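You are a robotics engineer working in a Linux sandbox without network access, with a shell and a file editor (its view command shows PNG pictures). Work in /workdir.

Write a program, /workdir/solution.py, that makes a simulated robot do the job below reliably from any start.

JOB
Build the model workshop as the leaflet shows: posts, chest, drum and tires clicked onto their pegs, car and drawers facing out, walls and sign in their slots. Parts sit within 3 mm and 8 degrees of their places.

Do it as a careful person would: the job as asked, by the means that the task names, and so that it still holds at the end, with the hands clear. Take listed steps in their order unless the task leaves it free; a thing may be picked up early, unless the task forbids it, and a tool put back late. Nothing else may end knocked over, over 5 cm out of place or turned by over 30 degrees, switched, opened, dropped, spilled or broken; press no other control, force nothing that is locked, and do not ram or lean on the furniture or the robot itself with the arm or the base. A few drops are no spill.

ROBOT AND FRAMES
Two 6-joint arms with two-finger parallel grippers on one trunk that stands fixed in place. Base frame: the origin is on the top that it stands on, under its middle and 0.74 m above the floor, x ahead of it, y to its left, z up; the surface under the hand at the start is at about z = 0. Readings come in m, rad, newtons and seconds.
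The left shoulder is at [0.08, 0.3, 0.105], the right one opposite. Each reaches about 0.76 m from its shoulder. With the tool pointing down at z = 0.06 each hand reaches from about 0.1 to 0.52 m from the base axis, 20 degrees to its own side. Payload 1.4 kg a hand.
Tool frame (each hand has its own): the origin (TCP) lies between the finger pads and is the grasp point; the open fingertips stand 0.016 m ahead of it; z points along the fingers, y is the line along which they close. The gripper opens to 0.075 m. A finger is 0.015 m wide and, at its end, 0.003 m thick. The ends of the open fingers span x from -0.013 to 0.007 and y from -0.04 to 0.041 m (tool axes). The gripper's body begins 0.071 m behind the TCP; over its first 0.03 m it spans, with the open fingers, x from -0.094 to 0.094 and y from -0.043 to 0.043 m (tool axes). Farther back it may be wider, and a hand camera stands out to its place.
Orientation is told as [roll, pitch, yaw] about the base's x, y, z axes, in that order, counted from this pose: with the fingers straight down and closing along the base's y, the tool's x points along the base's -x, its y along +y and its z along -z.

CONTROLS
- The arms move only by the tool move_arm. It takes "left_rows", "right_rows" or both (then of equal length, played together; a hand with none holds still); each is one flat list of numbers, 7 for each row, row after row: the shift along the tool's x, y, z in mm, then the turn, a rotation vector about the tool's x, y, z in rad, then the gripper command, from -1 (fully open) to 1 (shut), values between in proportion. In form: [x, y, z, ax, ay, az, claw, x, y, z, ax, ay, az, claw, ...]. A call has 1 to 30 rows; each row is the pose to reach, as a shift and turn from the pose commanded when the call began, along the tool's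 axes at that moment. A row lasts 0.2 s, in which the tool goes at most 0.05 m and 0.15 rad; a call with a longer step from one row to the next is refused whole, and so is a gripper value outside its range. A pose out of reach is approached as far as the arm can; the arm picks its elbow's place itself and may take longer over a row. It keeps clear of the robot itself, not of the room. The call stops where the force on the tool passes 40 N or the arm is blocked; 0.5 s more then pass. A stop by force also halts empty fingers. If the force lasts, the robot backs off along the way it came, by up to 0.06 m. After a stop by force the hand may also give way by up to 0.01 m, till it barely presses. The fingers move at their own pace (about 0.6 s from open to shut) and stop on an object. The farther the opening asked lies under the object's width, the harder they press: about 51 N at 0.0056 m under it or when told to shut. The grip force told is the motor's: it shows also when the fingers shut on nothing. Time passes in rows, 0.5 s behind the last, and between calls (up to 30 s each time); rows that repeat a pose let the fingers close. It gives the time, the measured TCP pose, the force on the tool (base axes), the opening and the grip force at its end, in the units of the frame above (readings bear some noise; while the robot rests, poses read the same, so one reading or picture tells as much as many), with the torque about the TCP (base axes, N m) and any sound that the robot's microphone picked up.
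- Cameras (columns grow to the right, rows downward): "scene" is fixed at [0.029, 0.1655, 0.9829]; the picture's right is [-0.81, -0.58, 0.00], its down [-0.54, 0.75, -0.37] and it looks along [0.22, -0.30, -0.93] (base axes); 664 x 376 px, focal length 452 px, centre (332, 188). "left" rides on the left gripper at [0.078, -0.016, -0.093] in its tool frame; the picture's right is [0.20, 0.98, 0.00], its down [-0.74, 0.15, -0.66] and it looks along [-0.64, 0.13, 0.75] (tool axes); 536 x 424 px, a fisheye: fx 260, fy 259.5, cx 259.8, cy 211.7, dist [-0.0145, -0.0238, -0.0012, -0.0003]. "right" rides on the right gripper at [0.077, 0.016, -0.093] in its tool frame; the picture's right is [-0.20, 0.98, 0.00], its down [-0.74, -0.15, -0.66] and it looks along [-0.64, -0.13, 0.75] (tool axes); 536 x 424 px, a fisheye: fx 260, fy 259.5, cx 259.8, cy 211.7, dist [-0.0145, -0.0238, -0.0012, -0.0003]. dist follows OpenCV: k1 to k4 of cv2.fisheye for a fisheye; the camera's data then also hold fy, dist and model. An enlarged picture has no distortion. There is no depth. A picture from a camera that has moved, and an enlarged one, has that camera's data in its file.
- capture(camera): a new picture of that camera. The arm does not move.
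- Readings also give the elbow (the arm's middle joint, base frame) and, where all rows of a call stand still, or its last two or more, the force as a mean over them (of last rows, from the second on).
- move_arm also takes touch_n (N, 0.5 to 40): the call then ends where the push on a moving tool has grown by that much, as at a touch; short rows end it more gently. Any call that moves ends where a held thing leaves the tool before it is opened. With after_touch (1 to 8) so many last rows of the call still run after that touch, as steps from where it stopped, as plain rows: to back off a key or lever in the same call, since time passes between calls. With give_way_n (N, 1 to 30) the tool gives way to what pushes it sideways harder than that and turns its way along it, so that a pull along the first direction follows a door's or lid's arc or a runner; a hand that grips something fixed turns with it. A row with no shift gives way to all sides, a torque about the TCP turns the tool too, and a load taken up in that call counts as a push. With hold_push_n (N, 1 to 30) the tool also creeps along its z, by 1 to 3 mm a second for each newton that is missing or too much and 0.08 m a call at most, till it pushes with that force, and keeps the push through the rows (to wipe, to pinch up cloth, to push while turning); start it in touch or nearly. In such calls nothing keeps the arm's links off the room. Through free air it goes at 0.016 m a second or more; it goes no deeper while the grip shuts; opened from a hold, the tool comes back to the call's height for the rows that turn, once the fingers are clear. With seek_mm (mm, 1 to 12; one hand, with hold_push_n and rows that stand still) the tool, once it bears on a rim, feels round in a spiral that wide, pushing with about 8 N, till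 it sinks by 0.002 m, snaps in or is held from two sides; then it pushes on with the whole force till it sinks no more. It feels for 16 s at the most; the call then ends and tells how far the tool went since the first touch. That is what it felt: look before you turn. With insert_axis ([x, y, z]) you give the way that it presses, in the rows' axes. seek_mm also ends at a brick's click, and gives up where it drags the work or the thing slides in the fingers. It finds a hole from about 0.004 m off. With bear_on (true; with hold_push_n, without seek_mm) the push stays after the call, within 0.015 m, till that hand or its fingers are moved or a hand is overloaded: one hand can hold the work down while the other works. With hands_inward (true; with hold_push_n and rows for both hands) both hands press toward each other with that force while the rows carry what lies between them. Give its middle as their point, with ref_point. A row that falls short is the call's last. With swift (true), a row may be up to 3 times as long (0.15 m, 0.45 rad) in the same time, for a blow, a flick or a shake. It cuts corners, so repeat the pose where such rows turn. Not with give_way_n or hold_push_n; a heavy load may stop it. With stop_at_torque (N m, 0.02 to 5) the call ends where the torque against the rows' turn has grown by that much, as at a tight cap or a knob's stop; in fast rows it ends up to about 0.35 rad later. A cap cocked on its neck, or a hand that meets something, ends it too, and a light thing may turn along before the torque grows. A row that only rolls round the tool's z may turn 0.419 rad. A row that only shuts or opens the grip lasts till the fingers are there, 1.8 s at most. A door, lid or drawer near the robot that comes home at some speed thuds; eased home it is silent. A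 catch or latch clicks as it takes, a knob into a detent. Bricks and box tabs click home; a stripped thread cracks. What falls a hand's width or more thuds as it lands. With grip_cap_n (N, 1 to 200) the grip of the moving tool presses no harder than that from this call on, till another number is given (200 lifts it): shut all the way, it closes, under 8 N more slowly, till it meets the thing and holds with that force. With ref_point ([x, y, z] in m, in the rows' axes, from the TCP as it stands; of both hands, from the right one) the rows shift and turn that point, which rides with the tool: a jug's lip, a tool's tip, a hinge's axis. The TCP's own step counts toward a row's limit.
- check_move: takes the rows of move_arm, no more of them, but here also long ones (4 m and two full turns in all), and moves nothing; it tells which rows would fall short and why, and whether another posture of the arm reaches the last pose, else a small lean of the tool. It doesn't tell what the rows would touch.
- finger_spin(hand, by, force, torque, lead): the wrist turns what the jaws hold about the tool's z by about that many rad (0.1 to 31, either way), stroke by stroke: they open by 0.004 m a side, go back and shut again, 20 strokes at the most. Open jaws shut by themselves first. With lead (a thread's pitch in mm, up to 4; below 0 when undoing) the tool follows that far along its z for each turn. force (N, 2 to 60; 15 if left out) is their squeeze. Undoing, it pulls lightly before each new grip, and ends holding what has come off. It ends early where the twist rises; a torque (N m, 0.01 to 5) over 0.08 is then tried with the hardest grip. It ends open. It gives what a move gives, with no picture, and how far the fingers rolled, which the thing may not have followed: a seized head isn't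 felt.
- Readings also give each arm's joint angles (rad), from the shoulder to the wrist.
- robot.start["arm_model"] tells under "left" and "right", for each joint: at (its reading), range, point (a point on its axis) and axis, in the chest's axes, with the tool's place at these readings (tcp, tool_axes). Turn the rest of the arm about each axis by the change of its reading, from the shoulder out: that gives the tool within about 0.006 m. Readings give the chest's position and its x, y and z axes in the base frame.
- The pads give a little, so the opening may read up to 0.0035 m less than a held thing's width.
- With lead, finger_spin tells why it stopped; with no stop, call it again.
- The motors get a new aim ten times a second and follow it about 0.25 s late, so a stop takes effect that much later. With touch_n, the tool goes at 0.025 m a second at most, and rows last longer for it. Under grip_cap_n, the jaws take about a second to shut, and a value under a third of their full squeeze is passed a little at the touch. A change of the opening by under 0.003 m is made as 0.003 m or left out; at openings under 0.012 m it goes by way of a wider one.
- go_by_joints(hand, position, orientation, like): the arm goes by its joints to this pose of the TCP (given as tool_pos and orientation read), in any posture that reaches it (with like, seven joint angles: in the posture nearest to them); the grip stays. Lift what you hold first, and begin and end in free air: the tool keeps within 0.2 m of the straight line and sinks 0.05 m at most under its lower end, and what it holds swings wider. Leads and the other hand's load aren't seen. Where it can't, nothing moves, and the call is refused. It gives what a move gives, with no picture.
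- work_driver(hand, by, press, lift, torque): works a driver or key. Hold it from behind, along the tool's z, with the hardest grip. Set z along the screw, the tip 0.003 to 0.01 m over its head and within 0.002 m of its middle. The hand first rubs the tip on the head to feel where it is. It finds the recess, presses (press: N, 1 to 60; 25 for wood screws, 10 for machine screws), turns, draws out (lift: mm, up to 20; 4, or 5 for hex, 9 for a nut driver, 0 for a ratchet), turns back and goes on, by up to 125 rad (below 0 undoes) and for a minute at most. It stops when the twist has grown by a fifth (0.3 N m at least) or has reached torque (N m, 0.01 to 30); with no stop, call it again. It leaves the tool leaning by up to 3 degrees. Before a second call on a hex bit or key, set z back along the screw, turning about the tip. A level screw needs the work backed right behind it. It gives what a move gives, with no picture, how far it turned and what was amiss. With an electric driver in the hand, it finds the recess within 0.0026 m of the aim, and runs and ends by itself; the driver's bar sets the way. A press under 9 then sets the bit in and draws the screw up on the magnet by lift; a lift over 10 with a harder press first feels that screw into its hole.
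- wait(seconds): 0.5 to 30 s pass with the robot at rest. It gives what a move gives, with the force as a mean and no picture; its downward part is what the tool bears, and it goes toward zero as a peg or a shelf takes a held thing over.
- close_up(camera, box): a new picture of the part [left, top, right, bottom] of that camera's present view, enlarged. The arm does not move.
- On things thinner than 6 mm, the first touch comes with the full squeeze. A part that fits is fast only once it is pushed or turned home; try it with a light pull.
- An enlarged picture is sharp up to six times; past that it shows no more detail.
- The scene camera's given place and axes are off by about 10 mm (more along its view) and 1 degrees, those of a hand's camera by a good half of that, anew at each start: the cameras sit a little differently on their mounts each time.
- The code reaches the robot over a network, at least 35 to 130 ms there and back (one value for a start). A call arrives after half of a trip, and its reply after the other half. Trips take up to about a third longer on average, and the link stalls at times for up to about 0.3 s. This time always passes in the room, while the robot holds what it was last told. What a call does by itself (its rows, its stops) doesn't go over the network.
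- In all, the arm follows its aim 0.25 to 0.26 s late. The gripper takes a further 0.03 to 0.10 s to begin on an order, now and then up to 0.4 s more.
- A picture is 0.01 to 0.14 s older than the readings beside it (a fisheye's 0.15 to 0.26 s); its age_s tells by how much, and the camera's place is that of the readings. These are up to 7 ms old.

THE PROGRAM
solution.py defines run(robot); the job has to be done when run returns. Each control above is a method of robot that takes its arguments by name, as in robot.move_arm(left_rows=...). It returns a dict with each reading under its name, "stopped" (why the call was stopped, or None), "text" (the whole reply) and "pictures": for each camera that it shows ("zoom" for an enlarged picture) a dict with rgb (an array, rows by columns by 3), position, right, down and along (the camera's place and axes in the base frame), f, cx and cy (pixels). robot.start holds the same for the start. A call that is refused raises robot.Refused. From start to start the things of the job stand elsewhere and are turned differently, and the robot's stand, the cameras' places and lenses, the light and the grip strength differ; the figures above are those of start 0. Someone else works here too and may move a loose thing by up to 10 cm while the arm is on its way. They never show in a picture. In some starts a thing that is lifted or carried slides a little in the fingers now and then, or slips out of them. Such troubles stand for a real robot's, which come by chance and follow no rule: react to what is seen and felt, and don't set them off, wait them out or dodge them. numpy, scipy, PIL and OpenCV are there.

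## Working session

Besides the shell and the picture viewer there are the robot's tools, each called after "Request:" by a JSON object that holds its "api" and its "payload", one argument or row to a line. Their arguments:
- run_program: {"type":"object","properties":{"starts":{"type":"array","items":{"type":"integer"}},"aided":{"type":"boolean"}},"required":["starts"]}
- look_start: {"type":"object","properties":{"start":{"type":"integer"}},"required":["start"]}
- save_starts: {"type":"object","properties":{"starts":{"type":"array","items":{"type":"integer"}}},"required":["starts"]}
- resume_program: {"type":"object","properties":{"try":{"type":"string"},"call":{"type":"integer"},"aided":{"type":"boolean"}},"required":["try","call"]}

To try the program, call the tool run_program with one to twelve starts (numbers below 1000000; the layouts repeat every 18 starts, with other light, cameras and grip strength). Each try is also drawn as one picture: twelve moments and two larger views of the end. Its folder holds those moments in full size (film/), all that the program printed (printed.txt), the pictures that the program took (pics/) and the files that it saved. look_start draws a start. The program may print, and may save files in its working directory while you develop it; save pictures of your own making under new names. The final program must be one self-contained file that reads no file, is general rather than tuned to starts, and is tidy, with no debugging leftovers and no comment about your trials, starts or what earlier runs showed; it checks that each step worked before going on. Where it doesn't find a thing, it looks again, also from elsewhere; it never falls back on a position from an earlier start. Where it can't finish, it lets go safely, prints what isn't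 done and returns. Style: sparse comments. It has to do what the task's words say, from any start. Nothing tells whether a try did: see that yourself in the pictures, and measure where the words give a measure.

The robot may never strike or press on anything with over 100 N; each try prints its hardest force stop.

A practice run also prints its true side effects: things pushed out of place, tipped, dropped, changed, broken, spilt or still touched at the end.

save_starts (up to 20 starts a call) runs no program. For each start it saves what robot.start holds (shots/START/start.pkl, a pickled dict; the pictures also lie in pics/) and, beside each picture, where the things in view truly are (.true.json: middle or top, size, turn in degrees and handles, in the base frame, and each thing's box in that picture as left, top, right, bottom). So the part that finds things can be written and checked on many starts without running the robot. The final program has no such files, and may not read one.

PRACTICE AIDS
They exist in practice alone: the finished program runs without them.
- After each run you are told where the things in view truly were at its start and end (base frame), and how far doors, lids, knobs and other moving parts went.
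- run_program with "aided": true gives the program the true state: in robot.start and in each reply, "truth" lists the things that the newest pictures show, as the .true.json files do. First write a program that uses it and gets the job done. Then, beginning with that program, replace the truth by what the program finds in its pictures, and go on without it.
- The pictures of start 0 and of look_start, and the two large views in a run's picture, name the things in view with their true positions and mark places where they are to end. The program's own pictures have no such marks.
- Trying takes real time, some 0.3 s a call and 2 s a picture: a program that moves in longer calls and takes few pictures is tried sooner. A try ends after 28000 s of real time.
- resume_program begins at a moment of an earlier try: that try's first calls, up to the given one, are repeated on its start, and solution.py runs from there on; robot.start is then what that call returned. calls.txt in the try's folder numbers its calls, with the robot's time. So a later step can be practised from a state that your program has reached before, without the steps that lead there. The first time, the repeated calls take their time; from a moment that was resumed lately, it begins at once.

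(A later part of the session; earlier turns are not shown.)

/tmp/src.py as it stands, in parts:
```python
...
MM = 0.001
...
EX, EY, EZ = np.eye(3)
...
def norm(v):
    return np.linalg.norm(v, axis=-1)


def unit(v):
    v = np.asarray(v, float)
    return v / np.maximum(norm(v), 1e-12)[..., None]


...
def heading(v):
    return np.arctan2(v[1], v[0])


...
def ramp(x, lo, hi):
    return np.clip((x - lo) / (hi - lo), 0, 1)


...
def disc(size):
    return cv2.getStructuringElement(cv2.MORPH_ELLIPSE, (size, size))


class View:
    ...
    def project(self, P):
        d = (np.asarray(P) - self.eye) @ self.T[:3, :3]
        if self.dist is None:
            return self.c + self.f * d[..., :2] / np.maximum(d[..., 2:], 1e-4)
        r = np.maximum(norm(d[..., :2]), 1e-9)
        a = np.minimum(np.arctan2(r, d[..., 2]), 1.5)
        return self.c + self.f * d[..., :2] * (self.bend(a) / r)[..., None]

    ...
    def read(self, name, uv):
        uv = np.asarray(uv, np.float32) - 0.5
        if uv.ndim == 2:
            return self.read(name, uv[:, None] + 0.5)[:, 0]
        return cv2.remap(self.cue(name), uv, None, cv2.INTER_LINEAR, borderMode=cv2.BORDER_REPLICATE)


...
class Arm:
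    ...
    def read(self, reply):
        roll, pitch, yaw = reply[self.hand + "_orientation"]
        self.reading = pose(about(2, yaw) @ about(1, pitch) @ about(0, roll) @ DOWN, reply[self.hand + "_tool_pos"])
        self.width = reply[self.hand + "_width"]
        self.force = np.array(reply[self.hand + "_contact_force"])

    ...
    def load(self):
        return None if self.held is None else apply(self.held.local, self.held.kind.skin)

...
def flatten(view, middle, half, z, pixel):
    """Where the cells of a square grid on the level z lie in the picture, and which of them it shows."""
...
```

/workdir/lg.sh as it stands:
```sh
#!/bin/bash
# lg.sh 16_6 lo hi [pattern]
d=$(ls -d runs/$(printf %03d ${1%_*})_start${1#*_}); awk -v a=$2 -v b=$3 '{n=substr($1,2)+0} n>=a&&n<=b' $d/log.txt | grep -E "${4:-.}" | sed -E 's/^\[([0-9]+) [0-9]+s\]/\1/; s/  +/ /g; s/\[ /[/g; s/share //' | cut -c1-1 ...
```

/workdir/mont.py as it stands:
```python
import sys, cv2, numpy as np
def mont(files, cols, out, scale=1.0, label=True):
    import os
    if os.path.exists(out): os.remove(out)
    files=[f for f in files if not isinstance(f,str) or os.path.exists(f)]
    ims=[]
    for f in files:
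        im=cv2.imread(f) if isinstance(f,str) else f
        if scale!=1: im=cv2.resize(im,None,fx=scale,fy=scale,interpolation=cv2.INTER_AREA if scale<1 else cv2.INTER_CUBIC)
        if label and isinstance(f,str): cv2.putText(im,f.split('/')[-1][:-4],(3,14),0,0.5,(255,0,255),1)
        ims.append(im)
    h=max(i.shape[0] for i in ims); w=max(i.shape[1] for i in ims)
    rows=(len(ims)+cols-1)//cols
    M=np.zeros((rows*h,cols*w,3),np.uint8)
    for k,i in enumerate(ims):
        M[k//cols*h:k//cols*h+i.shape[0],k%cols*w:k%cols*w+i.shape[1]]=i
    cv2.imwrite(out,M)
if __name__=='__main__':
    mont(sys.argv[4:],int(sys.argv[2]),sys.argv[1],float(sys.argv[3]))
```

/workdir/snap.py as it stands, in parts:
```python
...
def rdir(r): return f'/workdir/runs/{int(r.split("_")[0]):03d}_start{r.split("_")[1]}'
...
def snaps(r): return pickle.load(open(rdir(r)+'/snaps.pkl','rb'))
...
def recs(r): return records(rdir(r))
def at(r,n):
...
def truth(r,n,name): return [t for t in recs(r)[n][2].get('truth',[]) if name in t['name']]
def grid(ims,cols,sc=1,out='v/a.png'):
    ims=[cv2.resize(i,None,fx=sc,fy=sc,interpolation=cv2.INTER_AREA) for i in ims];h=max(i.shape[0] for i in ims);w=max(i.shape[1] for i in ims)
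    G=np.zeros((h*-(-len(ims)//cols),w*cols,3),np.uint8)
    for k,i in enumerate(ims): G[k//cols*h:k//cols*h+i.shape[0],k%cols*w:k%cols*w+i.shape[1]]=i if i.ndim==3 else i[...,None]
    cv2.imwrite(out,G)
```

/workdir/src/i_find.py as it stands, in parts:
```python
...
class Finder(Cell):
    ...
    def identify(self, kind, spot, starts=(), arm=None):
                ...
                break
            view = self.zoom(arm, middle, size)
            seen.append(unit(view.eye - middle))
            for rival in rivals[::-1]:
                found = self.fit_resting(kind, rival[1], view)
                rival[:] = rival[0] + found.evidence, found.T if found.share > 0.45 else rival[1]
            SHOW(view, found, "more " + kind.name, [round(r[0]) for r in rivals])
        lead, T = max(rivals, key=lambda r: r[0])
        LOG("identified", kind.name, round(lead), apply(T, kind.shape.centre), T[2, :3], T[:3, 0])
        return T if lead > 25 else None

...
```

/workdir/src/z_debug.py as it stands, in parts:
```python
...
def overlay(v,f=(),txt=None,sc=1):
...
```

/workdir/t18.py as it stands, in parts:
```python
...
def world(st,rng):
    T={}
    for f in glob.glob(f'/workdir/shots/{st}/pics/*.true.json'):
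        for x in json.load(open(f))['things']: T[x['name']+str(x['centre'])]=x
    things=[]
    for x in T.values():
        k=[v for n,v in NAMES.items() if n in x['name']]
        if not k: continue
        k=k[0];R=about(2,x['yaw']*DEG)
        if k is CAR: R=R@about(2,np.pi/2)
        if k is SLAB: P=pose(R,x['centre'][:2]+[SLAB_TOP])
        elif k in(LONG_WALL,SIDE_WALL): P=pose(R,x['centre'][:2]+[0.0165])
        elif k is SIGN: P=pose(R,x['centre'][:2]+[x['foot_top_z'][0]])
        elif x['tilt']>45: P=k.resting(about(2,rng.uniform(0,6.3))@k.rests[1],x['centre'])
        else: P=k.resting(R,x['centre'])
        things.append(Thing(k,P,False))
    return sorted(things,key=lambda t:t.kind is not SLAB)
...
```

View /workdir/v/a.png

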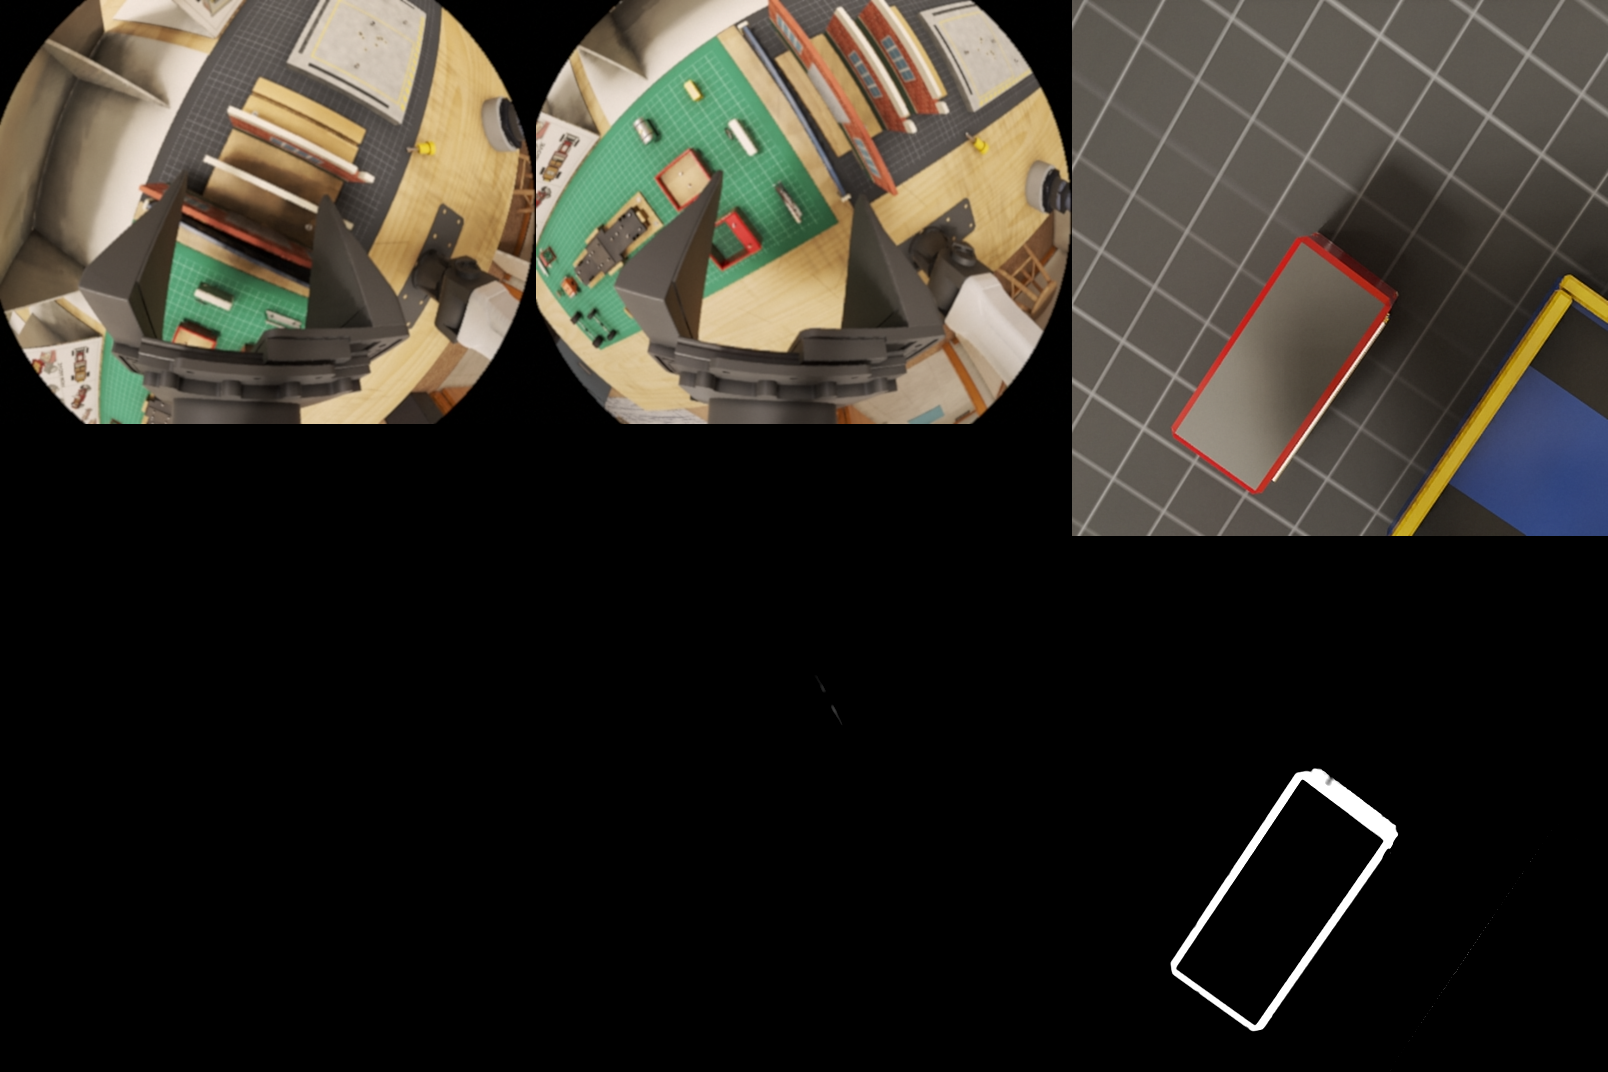

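```bash
cd /workdir && cat > /tmp/a.py <<'E'
from snap import *
ims=[]
for st in range(18):
    for f in sorted(glob.glob(f'shots/{st}/pics/*.true.json')):
        T=json.load(open(f))['things'];s=[t for t in T if 'sign' in t['name']]
        if s and s[0]['centre'][2]<0.02:
            print(st,f[-20:],{k:v for k,v in s[0].items() if k in('centre','yaw','tilt','box')})
            if 'scene' in f:
                im=cv2.imread(f.replace('.true.json','.png'));b=[v for k,v in s[0].items() if 'box' in k][0];c=(int((b[0]+b[2])/2),int((b[1]+b[3])/2))
                ims.append(cv2.resize(cv2.getRectSubPix(im,(150,150),c),(536,536),interpolation=cv2.INTER_CUBIC))
for r in('16_0','16_1','16_7'):
    f=sorted(glob.glob(rdir(r)+'/o*first sign*'))[0];n=int(f.split('/')[-1][1:5]);ims.append(overlay(at(r,n)[1],[]))
grid(ims,3,0.9)
E
./py /tmp/a.py; for s in 0 1 2 6 7; do ./lg.sh 16_$s 40 130 "identified|none" | cut -d'[' -f1 | tr '\n' ';' | sed 's/identified //g'; echo; done
```

```text
9 s/000_left.true.json {'centre': [0.334, 0.369, 0.016], 'yaw': -3.0, 'tilt': 0, 'box': [284, 39, 406, 260]}
9 /000_right.true.json {'centre': [0.334, 0.369, 0.016], 'yaw': -3.0, 'tilt': 0}
9 /000_scene.true.json {'centre': [0.334, 0.369, 0.016], 'yaw': -3.0, 'tilt': 0, 'box': [259, 145, 264, 155]}
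12 s/000_left.true.json {'centre': [0.47, 0.121, 0.016], 'yaw': -86.0, 'tilt': 0, 'box': [17, 96, 203, 186]}
12 /000_right.true.json {'centre': [0.47, 0.121, 0.016], 'yaw': -86.0, 'tilt': 0, 'box': [481, 138, 536, 189]}
12 /000_scene.true.json {'centre': [0.47, 0.121, 0.016], 'yaw': -86.0, 'tilt': 0, 'box': [218, 182, 278, 253]}
13 s/000_left.true.json {'centre': [0.235, 0.097, 0.016], 'yaw': 90.0, 'tilt': 0, 'box': [188, -61, 209, -53]}
13 /000_right.true.json {'centre': [0.235, 0.097, 0.016], 'yaw': 90.0, 'tilt': 0}
13 /000_scene.true.json {'centre': [0.235, 0.097, 0.016], 'yaw': 90.0, 'tilt': 0, 'box': [232, 243, 324, 327]}
54 long wall 313 ;58 side wall 321 ;63 side wall 458 ;66 sign 53 ;69 deck 524 ;71 car 255 ;75 chest 248 ;81 drum 241 ;83 post 141 ;85 post 106 ;87 tires 33 ;
54 long wall 279 ;58 side wall 397 ;64 side wall 706 ;66 sign 68 ;69 deck 579 ;71 car 220 ;73 chest 198 ;79 drum 237 ;81 post 99 ;83 post 135 ;87 tires 124 ;
54 long wall 204 ;58 side wall 384 ;62 side wall 534 ;64 sign 71 ;67 deck 517 ;69 car 243 ;76 chest 304 ;82 drum 270 ;84 post 86 ;86 post 103 ;88 tires 86 ;
56 long wall 221 ;60 side wall 369 ;65 side wall 519 ;67 sign 62 ;70 deck 622 ;72 car 270 ;74 chest 123 ;83 drum 329 ;85 post 104 ;88 post 113 ;91 tires 93 ;
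54 long wall 183 ;58 side wall 369 ;67 side wall 1003 ;69 sign 75 ;72 deck 526 ;74 car 222 ;76 chest 105 ;81 drum 154 ;85 post 120 ;89 post 65 ;91 tires 64 ;
```

View /workdir/v/a.png

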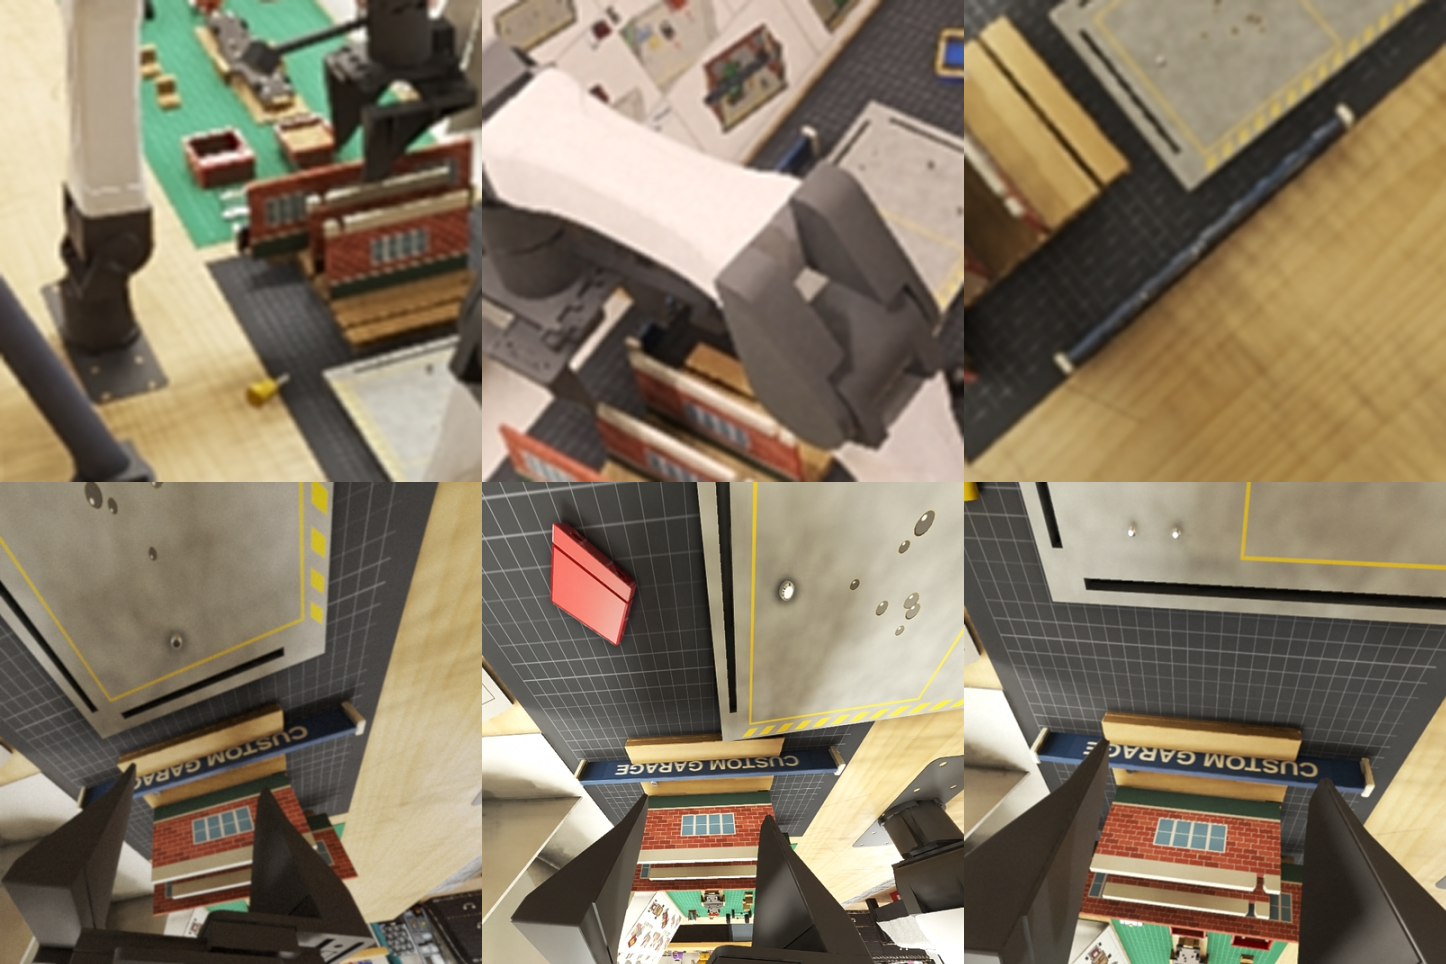

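Request:
{"api": "save_starts", "payload": {
  "starts": [27,30,31,18,119,900011]
}}

```text
shots/27: start.pkl, pics/000_scene.true.json, pics/000_right.true.json, pics/000_left.true.json
shots/30: start.pkl, pics/000_scene.true.json, pics/000_right.true.json, pics/000_left.true.json
shots/31: start.pkl, pics/000_scene.true.json, pics/000_right.true.json, pics/000_left.true.json
shots/18: start.pkl, pics/000_scene.true.json, pics/000_right.true.json, pics/000_left.true.json
shots/119: start.pkl, pics/000_scene.true.json, pics/000_right.true.json, pics/000_left.true.json
shots/900011: start.pkl, pics/000_scene.true.json, pics/000_right.true.json, pics/000_left.true.json
```

```bash
cd /workdir && cat > /tmp/a.py <<'E'
from snap import *
def sign_guesses(views, top=0.03):
    rated=[]
    for view in views:
        P, uv, shown = flatten(view, view.eye, 0.3, top, 1.5*MM)
        rgb=view.read("smooth", uv)
        pale=np.sqrt(rgb.min(-1))
        caps=cv2.GaussianBlur(cv2.morphologyEx(pale, cv2.MORPH_TOPHAT, disc(11)),(0,0),1.3)*cv2.erode(np.uint8(shown),disc(9))
        at=np.nonzero((caps==cv2.dilate(caps,disc(9)))&(caps>0.06))
        C,strength=P[at],np.minimum(caps[at],0.15)
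        i,j=np.nonzero(np.triu(np.abs(cdist(C,C)-0.238)<7*MM))
        if not len(i): continue
        line=C[i,None]+(C[j]-C[i])[:,None]*np.linspace(0.04,0.96,40)[:,None]
        across=unit(np.cross(C[j]-C[i],EZ))[:,None]
        def navy(by):
            r,_,b=np.moveaxis(view.read("smooth",view.project(line+by*MM*across)),-1,0)
            return (b-r)/(b+r+0.1)
        on=np.maximum.reduce([navy(k) for k in(-2.5,0,2.5)])
        lead=on-np.maximum(navy(-20),navy(20))
        merit=(ramp(lead,0,0.08)*ramp(on,-0.1,0)).mean(1)*np.minimum(strength[i],strength[j])/0.15
        rated+=[(merit[k],(C[i[k]]+C[j[k]])/2,heading(C[j[k]]-C[i[k]])) for k in np.argsort(-merit)[:3]]
    return sorted(rated,key=lambda r:-r[0])
for r,lo,hi in(('16_9',39,52),('16_9',74,89),('16_9',92,107),('16_9',108,124),('16_9',133,149),('16_9',152,168),('16_0',39,52),('16_1',39,52),('16_2',39,52),('16_7',39,52)):
    V=[at(r,n)[1] for n in snaps(r) if lo<=n<=hi and recs(r)[n][0]=='capture'];t=truth(r,0,'sign')[0]['centre']
    print(r,len(V),[(round(m,2),round(norm((c-t)[:2])/MM)) for m,c,y in sign_guesses(V)[:8]])
E
./py /tmp/a.py; python3 - <<'E'
import json,glob
def th(s): return sorted({(t['name'],tuple(t['centre']),t['yaw']) for f in glob.glob(f'/workdir/shots/{s}/pics/*.true.json') for t in json.load(open(f))['things']})
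for s in (27,30,31,18,119,900011):
    a,b=set(th(s)),set(th(s%18));print(s,s%18,len(a&b),a-b,b-a)
E
```

```text
16_9 7 [(1.0, 2), (0.29, 578), (0.26, 164), (0.25, 582), (0.23, 34), (0.22, 582), (0.22, 551), (0.21, 528)]
16_9 7 [(1.0, 2), (0.65, 175), (0.47, 56), (0.27, 540), (0.22, 552), (0.22, 584), (0.18, 544), (0.16, 535)]
16_9 7 [(0.99, 1), (0.28, 41), (0.26, 72), (0.25, 539), (0.21, 565), (0.2, 517), (0.19, 34), (0.19, 520)]
16_9 7 [(0.84, 1), (0.47, 3), (0.26, 24), (0.26, 552), (0.23, 27), (0.23, 537), (0.21, 191), (0.19, 153)]
16_9 7 [(0.67, 2), (0.32, 116), (0.25, 172), (0.21, 444), (0.21, 548), (0.2, 29), (0.2, 521), (0.2, 428)]
16_9 7 [(1.0, 2), (0.37, 31), (0.32, 12), (0.28, 61), (0.25, 63), (0.23, 533), (0.22, 584), (0.21, 526)]
16_0 6 [(0.22, 392), (0.18, 377), (0.17, 380), (0.16, 295), (0.15, 418), (0.13, 318), (0.13, 297), (0.13, 419)]
16_1 6 [(0.54, 133), (0.44, 362), (0.43, 2), (0.38, 387), (0.35, 69), (0.34, 345), (0.3, 230), (0.25, 75)]
16_2 6 [(0.51, 5), (0.3, 387), (0.29, 108), (0.23, 212), (0.22, 72), (0.2, 354), (0.19, 306), (0.16, 301)]
16_7 6 [(0.26, 142), (0.26, 379), (0.23, 259), (0.2, 254), (0.19, 291), (0.18, 246), (0.18, 142), (0.17, 485)]
27 9 15 {('tire stack', (0.162, -0.212, 0.012), 21.0)} {('pickup bed', (0.341, 0.526, 0.014), -91.0)}
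30 12 16 set() set()
31 13 16 set() set()
18 0 16 set() set()
119 11 16 set() set()
900011 11 16 set() set()
```

```bash
cd /workdir && grep -n "==== car" runs/016_start2/log.txt | cut -c1-60; a=$(grep "==== car" runs/016_start2/log.txt | tail -1 | cut -c2-4); ./lg.sh 16_2 $a $((a+62)) | cut -c1-120; a=$(grep "==== long" runs/016_start9/log.txt | head -1 | cut -c2-4); echo; ./lg.sh 16_9 $a $((a+110))| cut -c1-120
```

```text
141:[263 461s] ==== car right spot 2.8 (0, 29) (0, 29) tilt 
147:[280 490s] ==== car left seat 0.5 (0, 30) (0, 30) tilt 0
280 look car 0.64 n 408 [2.34 -1.42 -1.12 -0.29 -0.62 0.5 ]
280 ==== car left seat 0.5 (0, 30) (0, 30) tilt 0
283 look car 0.62 n 572 [0.84 0.94 1.2 -0.14 0.01 -0.25]
290 shut 39.3 [-0. -1.21 -0.52 0.09 -0.08 -0.21]
293 gauge car 0.56 n 342 [0.31 -0.12 -2.44 -0.59 2.58 0.12]
294 slab 0.99 n 904 [2.22 1.86 -0.65 -0.35 0.06 -0.19]
294 miss [0.75 1.51 26.98 0.75 1.51 26.98] [-2.74 0.81 0.29] [-0.7 0.4 -1. ]
296 gauge car 0.56 n 338 [0.01 0.24 -0.26 0.01 0.27 0.05]
297 slab 0.99 n 864 [0.34 -0.06 0.28 -0.08 0.05 0.07]
297 miss [-0.11 -0.09 10.84 -0.11 -0.09 10.84] [-0.42 -0.39 0.12] [1.2 -1.7 0. ]
300 gauge car 0.55 n 337 [-0.07 -0.26 0.14 -0.04 0.3 -0.14]
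301 slab 0.99 n 859 [-0.45 -0.14 -0.34 0.02 -0.04 -0.11]
301 miss [0.17 -0.23 9.53 0.17 -0.23 9.53] [-0.32 0.05 -0.06] [-0.7 0.6 -0.1]
303 gauge car 0.55 n 342 [0.75 0.31 -0.8 1.56 -0.03 -0.06]
304 slab 0.99 n 824 [0.52 0.13 0.12 0.02 0.05 0.11]
304 eased
304 miss [0.49 -0.35 1.83 0.49 -0.35 1.83] [0.17 -1.39 0.06] [0.4 -0.4 -0.2]
308 gauge car 0.57 n 351 [0.12 -0.14 -0.56 0.89 0.24 -0.31]
309 slab 0.99 n 823 [-0.73 -0.41 -1.02 0.09 -0. -0.15]
309 eased
309 miss [0.79 -0.81 2.54 0.79 -0.81 2.54] [-0.3 -1.05 0.36] [-1.2 0.3 8.5]
313 gauge car 0.59 n 373 [1.38 -0.1 0. 0.43 -0.13 0. ]
314 slab 0.99 n 806 [-0.41 0.24 -0.7 -0.03 0.31 0.09]
314 eased
314 miss [0.86 -2.24 2.5 0.86 -2.24 2.5 ] [-0.42 -0.02 0.04] [0. -2.2 21.3]
314 MISSED car 0
314 miss [0.86 -2.24 2.5 0.86 -2.24 2.5 ] [-0.42 -0.02 0.04] [0. -2.2 21.3]
316 gauge car 0.60 n 368 [0.04 -0.1 -0.32 0.14 -0.55 0.06]
317 slab 0.99 n 840 [0.57 -0.38 1.46 -0.19 -0.18 -0.02]
317 miss [0.71 -1.64 2.63 0.71 -1.64 2.63] [0.14 -0.66 -0.27] [-1.8 0.9 0.7]
320 gauge car 0.59 n 361 [0.16 0.39 0.03 0.18 -0.25 0.07]
321 slab 0.99 n 868 [-0.32 -0.13 0.41 0.1 -0.21 -0.2 ]
321 miss [-0.24 -0.11 10.48 -0.24 -0.11 10.48] [0.73 -0.43 -0.04] [0. 1.7 -1.7]
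326 gauge car 0.58 n 357 [-0.03 -0.15 -0.07 -0.03 0.04 -0.06]
327 slab 0.99 n 862 [0.22 -0.02 0.11 -0.04 0. 0.05]
327 miss [0.5 0.19 8.76 0.5 0.19 8.76] [-0.14 0.03 0.04] [1.2 -1.4 -1.3]
331 gauge car 0.60 n 367 [-0.08 -0.05 0.21 -0.05 0.12 0.05]
332 slab 0.99 n 822 [0.43 0.93 -1.19 0.14 0.14 0.16]
332 eased
332 miss [-0.26 0.62 2.97 -0.26 0.62 2.97] [-0.02 0.44 -0.05] [-0.7 -0.5 8.4]
336 gauge car 0.59 n 363 [0.08 -0.23 0.06 0.14 0.56 -0.09]
337 slab 0.99 n 831 [-0.52 0.46 -1.01 0.16 0.21 0.05]
337 eased
337 miss [-0.31 0.38 2.76 -0.31 0.38 2.76] [-0.4 0.18 -0.13] [-2. -1.5 23.3]
341 gauge car 0.60 n 367 [-0.26 0.13 -0.45 0.29 0.89 0.02]
342 slab 0.99 n 818 [-0.57 0.97 -0.86 0.14 0.12 0.03]
342 eased
342 miss [-0.42 0.1 2.46 -0.42 0.1 2.46] [-0.68 -0.48 0.03] [-2. -2.6 25.1]
342 MISSED car 1
342 miss [-0.42 0.1 2.46 -0.42 0.1 2.46] [-0.68 -0.48 0.03] [-2. -2.6 25.1]

543 ==== long wall left seat 0.2 (0, 28) (0, 28) tilt 12
546 look long wall 0.58 n 271 [0.86 -0.79 -0.22 -0.51 -0.27 -0.01]
551 shut 4.3 [0.28 -0.13 -0.34 -0.01 0.07 -0.26]
554 gauge long wall 0.67 n 266 [-0.7 0.44 -1.25 0.31 -0.2 0.04]
555 slab 0.98 n 535 [2. 1.59 2.57 0.38 0.12 -0.02]
555 miss [-2.11 3.06 25.82 -2.13 3. 22.96] [0.04 0.82 -0.01] [-0.7 0.3 0.7]
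561 gauge long wall 0.73 n 291 [-0.04 0.03 0.19 0.3 -0.37 -0.1 ]
562 slab 0.96 n 631 [0.79 0.42 1.09 0.01 -0.37 0.13]
563 slab 0.99 n 404 [-1.84 -0.13 -0.01 -0.08 0.24 -0.21]
563 witness long wall 0.96 n 541 [1.98 -2.49 -0.44 -1.21 -1.22 0.09]
563 miss [1.44 -2.11 10.43 1.43 -2.9 12.6 ] [-0.63 -0.62 -0.23] [2.4 -2.6 0.1]
570 gauge long wall 0.68 n 274 [-0.1 -1.07 0.22 1.31 -1.14 -0.24]
571 slab 0.96 n 611 [-1.39 -0.87 -0.55 0.09 0.04 -0.23]
572 slab 1.00 n 352 [-0.44 0.74 0.53 -0.16 0.19 0.02]
572 witness long wall 0.96 n 538 [1.8 -2.34 0.43 -1.26 -1.22 0.03]
572 miss [1.25 -1.52 11.72 1.25 -0.74 11.67] [-0.05 0.01 0.22] [-1.8 1.5 -1.8]
576 gauge long wall 0.69 n 277 [-0.53 -0.54 0.14 1.17 -1.18 -0.08]
577 slab 0.96 n 609 [-0.34 -0.64 0.14 -0.02 0.02 -0.11]
578 slab 1.00 n 336 [0.15 1.35 0.41 -0.15 0.12 0.11]
578 witness long wall 0.97 n 532 [1.9 -2.19 -0.05 -1.18 -1.2 0.08]
578 miss [0.92 -0.32 11.18 0.92 -0.16 11.26] [0.02 -0.02 0.05] [-2.6 2.4 -2.2]
584 gauge long wall 0.69 n 278 [-0.12 -0.78 0.38 1.24 -1.43 -0.28]
585 slab 0.97 n 607 [0.58 0.43 0.23 -0.06 -0.02 0.16]
586 slab 1.00 n 340 [-0.45 0.89 0.2 -0.1 0.14 -0.06]
586 witness long wall 0.96 n 531 [1.99 -2.27 0.25 -1.27 -1.3 0.14]
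586 miss [-0.51 0.84 10.83 -0.51 0.78 10.89] [0.04 -0.02 -0.02] [1.6 -2.2 1.2]
592 gauge long wall 0.69 n 275 [-0.3 -0.47 -0.43 1.24 -1.2 -0.02]
593 slab 0.97 n 609 [0.24 0.34 -0.34 0.06 0.03 0.02]
594 slab 1.00 n 338 [-0.65 0.61 0.5 -0.11 0.14 -0.05]
594 witness long wall 0.96 n 532 [1.89 -2.2 -0.01 -1.21 -1.21 0.09]
594 miss [-0.51 0.75 11.68 -0.51 -0.41 11.54] [-0.1 0.04 -0.33] [-1.9 3.1 -1.9]
600 light
600 miss [1.08 -0.16 7.83 1.08 0.47 7.91] [0.18 -0.02 0.18] [1.2 -1.4 6.5]
600 MISSED long wall 0
600 miss [1.08 -0.16 7.83 1.08 0.47 7.91] [0.18 -0.02 0.18] [1.2 -1.4 6.5]
602 gauge long wall 0.69 n 278 [-0.25 -0.94 0.37 1.29 -1.07 -0.3 ]
603 slab 0.97 n 605 [0.68 0.64 -0.05 -0.01 0.05 0.16]
603 miss [-2.09 2.79 13.27 -2.12 2.95 9.65] [1.45 1.04 0.03] [-3.1 2.5 -2.1]
605 gauge long wall 0.73 n 293 [-0.09 -0.03 0.01 0.08 -0.08 0.08]
606 slab 0.97 n 707 [-1.67 -1.11 -0.07 0.01 -0.2 -0.32]
607 slab 0.99 n 403 [0.02 1.08 0.65 -0.12 0.25 0.06]
607 witness long wall 0.96 n 548 [2.04 -2.33 0.05 -1.35 -1.33 0.16]
607 miss [3.41 -4.67 11.28 3.35 -2.99 16. ] [-0.95 -1.36 0.47] [-1.3 3.5 -2.3]
612 gauge long wall 0.68 n 273 [-0.54 -0.66 -0.05 1.34 -1.19 -0.19]
613 slab 0.97 n 598 [1.61 0.89 0.24 -0.02 0.11 0.28]
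614 slab 1.00 n 342 [-1.21 0.22 0.37 -0.08 0.17 -0.2 ]
614 witness long wall 0.96 n 531 [1.91 -2.06 0.29 -1.25 -1.21 0.14]
614 miss [-1.44 2.02 11.8 -1.44 1.53 11.67] [-0.04 0.04 -0.14] [-1.7 -0.1 -1.4]
622 gauge long wall 0.69 n 276 [-0.01 -0.62 0.12 1.12 -1.3 -0.09]
623 slab 0.97 n 606 [-0.51 -0.14 0.19 -0.03 0.01 -0.07]
624 slab 1.00 n 331 [-0.83 0.29 0.27 -0.1 0.13 -0.12]
624 witness long wall 0.97 n 534 [1.96 -2.28 -0.03 -1.2 -1.25 0.14]
624 miss [0.4 -0.66 10.1 0.4 -0.26 10.24] [-0.03 -0.04 0.12] [-1.2 0.9 -1.8]
629 gauge long wall 0.68 n 274 [-0.6 -0.67 0.21 1.19 -1.19 -0.17]
630 slab 0.96 n 611 [-0.54 -0.6 0.23 -0.01 -0.03 -0.14]
631 slab 1.00 n 335 [-0.3 0.9 0.01 -0.09 0.19 0.03]
631 witness long wall 0.96 n 534 [1.88 -2.24 0.24 -1.22 -1.23 0.1 ]
631 miss [0.8 -0.74 10.23 0.79 -0.3 11.15] [0.1 -0.26 0.13] [3.1 -2.2 0.5]
640 gauge long wall 0.69 n 277 [-0.24 -0.78 0.47 1.25 -1.29 -0.04]
641 slab 0.96 n 604 [0.15 -0.14 -0.17 -0. -0.02 0.02]
642 slab 1.00 n 335 [-0.41 1.06 0.14 -0.07 0.2 -0. ]
642 witness long wall 0.97 n 532 [1.93 -2.28 0.24 -1.29 -1.26 0.13]
642 miss [0.05 0.7 10.58 0.05 0.49 10.78] [0.16 -0.06 -0.06] [-1.6 1.6 -1.7]
643 light
643 miss [0.37 0.57 6.95 0.37 0.13 7.17] [-0.06 -0.06 -0.13] [2.2 -2.8 7. ]
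644 STOP stopped in row 10 (left hand): it sank and bears again, or is held from two sides; the com
644 sought
644 miss [0.77 -3.16 -0.28 0.73 -2.06 -4.35] [0.13 1.17 0.32] [1.9 -3.3 4.3]
648 gauge long wall 0.68 n 281 [-0.79 -0.55 -0.44 1.18 0.46 -0.21]
649 slab 0.97 n 594 [-0.62 -0.17 -0.32 0.06 0.07 0.01]
650 slab 1.00 n 356 [0.11 0.99 0.51 -0.24 0.05 -0.05]
650 witness long wall 0.95 n 495 [1.83 -2.11 -0.22 -1.04 -1.03 0.1 ]
650 eased
650 miss [1.61 -1.28 -0.94 1.54 -1.28 4.52] [-0.26 -1.57 -0. ] [1.1 0. -0.1]
```

```bash
cd /workdir && cat > ins.py <<'E'
import sys,re,glob
# condensed insertion story: ins.py 016 kind
for d in sorted(glob.glob(f'runs/{sys.argv[1]}*')):
    cur=None;tag=None;last=None;o=[]
    for l in open(d+'/log.txt'):
        m=re.match(r'\[(\d+) \d+s\] (.*)',l)
        if not m: continue
        n,t=m.groups()
        if t.startswith('===='): cur=t[5:]
        if not cur or not re.match(sys.argv[2],cur): continue
        if 'miss [' in t:
            a=[[float(x) for x in g.split()] for g in re.findall(r'\[([^\]]*)\]',t)];f=a[0]
            last=f"x{f[0]:.1f} y{f[1]:.1f}/{f[4]:.1f} z{f[2]:.1f}/{f[5]:.1f} r{a[1][0]:.1f}" if f[:3]!=f[3:] else f"{f[0]:.1f},{f[1]:.1f},{f[2]:.1f} r{a[1][0]:.1f},{a[1][1]:.1f}"
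            if tag: o.append(f'{tag} {last}'+(f' F{a[2][2]:.0f}' if tag=='E' else ''));tag=None
        elif t.startswith('light'): o.append(f'{d[9:]}@{n} G {last}');tag='L'
        elif t.startswith('sought'): tag='S'
        elif t.startswith('eased'): tag='E'
        elif t.startswith('pushed'): o.append('P'+t.split()[1])
        elif t.startswith(('HOME','MISSED')): print(' | '.join(o),t.split()[0]);o=[];tag=None
E
python3 ins.py 016 long | sed 's/start//'
```

```text
0@578 G x0.4 y-0.5/-0.7 z10.9/11.4 r-0.0 | L x-0.7 y-0.4/-1.3 z-0.8/-1.0 r-0.1 | E x0.3 y-0.7/-0.8 z-0.9/-0.3 r0.0 F3 HOME
1@567 G x-1.1 y-2.9/-1.6 z15.2/15.2 r-0.2 | L x0.7 y-0.7/-0.2 z-0.1/-0.2 r0.2 | E x0.6 y1.9/0.8 z-3.8/-4.6 r-0.2 F-1 | E x-0.9 y0.4/0.3 z5.6/3.5 r0.9 F-0 | E x-0.6 y-0.5/0.2 z1.0/1.6 r0.2 F0 MISSED
1@629 G x-0.5 y-0.4/0.1 z16.7/15.8 r0.2 | L x0.7 y-0.7/-0.5 z-0.5/-1.4 r0.4 | E x-1.4 y-0.5/0.1 z0.9/-0.1 r0.2 F-1 HOME
2@664 G x0.1 y-0.8/-0.2 z11.9/12.1 r0.2 | L x-0.7 y-1.1/-0.2 z-0.1/-1.1 r0.3 | E x-0.8 y-0.6/-0.1 z0.4/-0.1 r-0.2 F1 HOME
6@631 G x-1.8 y-4.2/-4.9 z12.9/9.3 r-3.5 | L x-0.6 y0.7/0.9 z5.8/6.0 r0.4 MISSED
6@697 G x3.5 y-1.2/-1.6 z7.5/18.1 r-0.6 | L x0.3 y-0.4/0.2 z0.8/0.2 r0.2 | E x-1.1 y-1.4/-2.3 z0.9/-1.6 r-1.1 F2 | E x1.4 y-2.1/-2.0 z-0.6/5.0 r-0.3 F2 | E x1.2 y-2.2/-1.9 z-1.2/1.8 r-0.6 F10 MISSED
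6@753 G x0.0 y0.4/0.2 z11.9/11.2 r-0.1 | L x0.2 y-0.1/-0.8 z6.4/5.3 r-0.1 MISSED
6@791 G x0.4 y0.3/0.3 z10.0/10.2 r-0.0 | L x0.1 y1.2/0.8 z4.0/3.9 r0.2 | E x-0.6 y-0.8/-0.6 z-2.7/0.0 r-1.4 F-1 | E x2.3 y-0.7/-0.1 z-2.4/4.0 r0.1 F1 | E x6.5 y5.8/2.1 z-0.8/-3.7 r1.4 F-0 MISSED
6@847 G x-0.1 y-0.1/-0.7 z11.8/11.2 r-0.1 | L x-0.4 y-1.0/-2.0 z5.5/4.9 r-0.3 | E x1.3 y-1.8/-3.5 z4.4/4.5 r-1.0 F23 | E x-3.6 y-0.5/-4.2 z7.5/-6.5 r-0.6 F26 MISSED
6@917 G x-0.6 y-1.7/-0.6 z10.1/9.9 r-0.1 | L x-0.3 y-0.8/-1.8 z5.3/4.0 r-0.0 | S x-2.2 y1.5/2.2 z-0.5/-9.7 r-0.6 | E x4.7 y-0.5/-0.8 z-4.5/2.9 r-0.6 F-0 MISSED
6@956 G x0.1 y0.6/-0.3 z14.6/14.9 r0.3 | L x-0.2 y1.1/-0.2 z8.8/8.8 r0.6 MISSED
6@1005 G x1.1 y1.4/0.5 z8.0/7.3 r-0.1 | L x-0.3 y0.4/0.1 z5.6/5.7 r0.4 | S x-2.2 y-0.3/-0.2 z-0.3/-7.7 r1.6 | E x-3.8 y0.7/0.2 z-0.7/6.0 r1.3 F-1 | E x0.8 y0.3/0.0 z-3.4/-3.2 r-1.1 F-1 HOME
7@681 G x0.1 y0.3/-0.0 z11.4/11.3 r0.1 | L x-0.1 y0.1/-0.2 z7.5/7.2 r0.2 MISSED
7@728 G x-0.4 y-0.3/0.0 z10.5/9.7 r-0.1 | L x0.6 y-0.5/-0.8 z-1.4/-2.2 r-0.3 | E x0.1 y-1.4/-1.2 z-1.0/0.5 r-0.2 F-2 HOME
9@600 G x-0.5 y0.8/-0.4 z11.7/11.5 r-0.1 | L x1.1 y-0.2/0.5 z7.8/7.9 r0.2 MISSED
9@643 G x0.1 y0.7/0.5 z10.6/10.8 r0.2 | L x0.4 y0.6/0.1 z7.0/7.2 r-0.1 | S x0.8 y-3.2/-2.1 z-0.3/-4.3 r0.1 | E x1.6 y-1.3/-1.3 z-0.9/4.5 r-0.3 F-0 | E x0.8 y-1.3/-1.2 z-0.9/-0.5 r-0.3 F1 | E x0.8 y-1.4/-1.3 z1.0/1.0 r-0.2 F1 MISSED
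9@684 G x0.3 y0.6/0.4 z10.2/10.4 r0.2 | L x0.7 y1.2/1.0 z7.5/7.3 r0.2 MISSED
9@705 G x0.0 y0.4/0.3 z10.8/10.7 r-0.1 | L x-0.3 y0.5/0.3 z7.4/7.1 r-0.1 | S x-1.7 y-1.2/-0.6 z0.3/-4.7 r-0.2 | E x1.6 y-1.8/-1.3 z-1.6/3.2 r0.0 F1 | E x1.5 y-1.2/-1.2 z-0.5/1.2 r-0.6 F-2 | E x1.0 y-1.3/-1.3 z0.8/1.6 r-0.2 F-2 MISSED
9@738 G x-0.4 y0.5/0.4 z10.5/10.8 r-0.1 | L x-1.8 y-0.0/-0.8 z6.8/5.0 r-0.2 MISSED
9@773 G x-0.6 y-0.5/-0.4 z12.5/11.9 r0.1 | L x0.1 y-0.4/-0.2 z7.8/6.8 r0.2 | S x-2.6 y-1.6/-2.0 z2.0/-5.2 r-0.4 | E x1.7 y-1.8/-1.3 z-1.6/4.3 r-0.0 F4 | E x1.5 y-1.2/-1.3 z-0.8/0.3 r-0.5 F-3 | E x1.1 y-1.2/-1.2 z-0.9/-0.1 r-0.2 F-1 MISSED
9@852 G x-0.1 y1.1/-0.1 z11.1/11.4 r0.0 | L x0.5 y-2.3/-1.7 z-0.6/-1.4 r-0.3 | E x-0.3 y-1.3/-1.2 z-0.7/0.5 r-0.2 F0 HOME
```

```bash
cd /workdir && ./lg.sh 16_6 600 632 "gauge|witness|slab" | cut -c1-100 | tail -12; ./lg.sh 16_1 545 567 "gauge|witness|slab" | cut -c1-100 | tail -8; ./py - <<'E'
import glob
from mont import mont
def pick(r,lo,pat): return [f for f in sorted(glob.glob(f'runs/016_start{r}/o*{pat}*')) if int(f.split('/')[-1][1:5])>=lo][0]
fs=[pick(r,lo,p) for p in('gauge long','witness long') for r,lo in((1,550),(6,612),(9,576))]
mont(fs,3,'v/a.png',1.15,False)
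E
```

```text
604 gauge long wall 0.84 n 186 [0.29 -0.51 1.4 0.07 3.14 -0.15]
605 slab 0.91 n 470 [0.04 0.11 -0.04 -0.12 0.05 0.09]
606 slab 0.74 n 176 [-3.52 3.81 3.56 0.64 0.15 0.18]
606 witness long wall 0.84 n 670 [-4.72 -1.41 0.9 0.18 3.21 -0.17]
616 gauge long wall 0.80 n 242 [-0.66 -1.92 1.24 2.86 3.71 -0.85]
617 slab 0.90 n 391 [0.49 0.22 -0.22 0.2 0.05 0.05]
618 slab 0.48 n 38 [-1.08 0.21 0.41 0.07 -0.17 -0.08]
623 gauge long wall 0.88 n 201 [-0.09 -0.01 -0.54 -3.07 -0.93 1.01]
624 slab 0.92 n 540 [-0.23 0.76 0.07 -0.19 -0.07 0.02]
549 gauge long wall 0.83 n 333 [0.28 -0.61 0.42 0.64 -0.96 0.24]
550 slab 0.92 n 430 [-0.11 -0.65 -0. 0.2 -0.12 -0.16]
551 slab 0.85 n 100 [1.39 2.96 1.82 -0.01 0.17 -0.23]
551 witness long wall 0.98 n 575 [1.53 0.39 -4.11 -0.63 -0.91 0.1 ]
555 gauge long wall 0.83 n 335 [-0.06 0.94 -3.17 0.67 -0.99 0.02]
556 slab 0.90 n 478 [-0.25 -0.22 -0.06 -0.08 0.01 -0.08]
557 slab 0.86 n 222 [0.59 1.1 -1.55 0.24 0.28 -0.03]
557 witness long wall 0.98 n 570 [0.33 -1.43 0.99 -0.74 -0.96 0.4 ]
```

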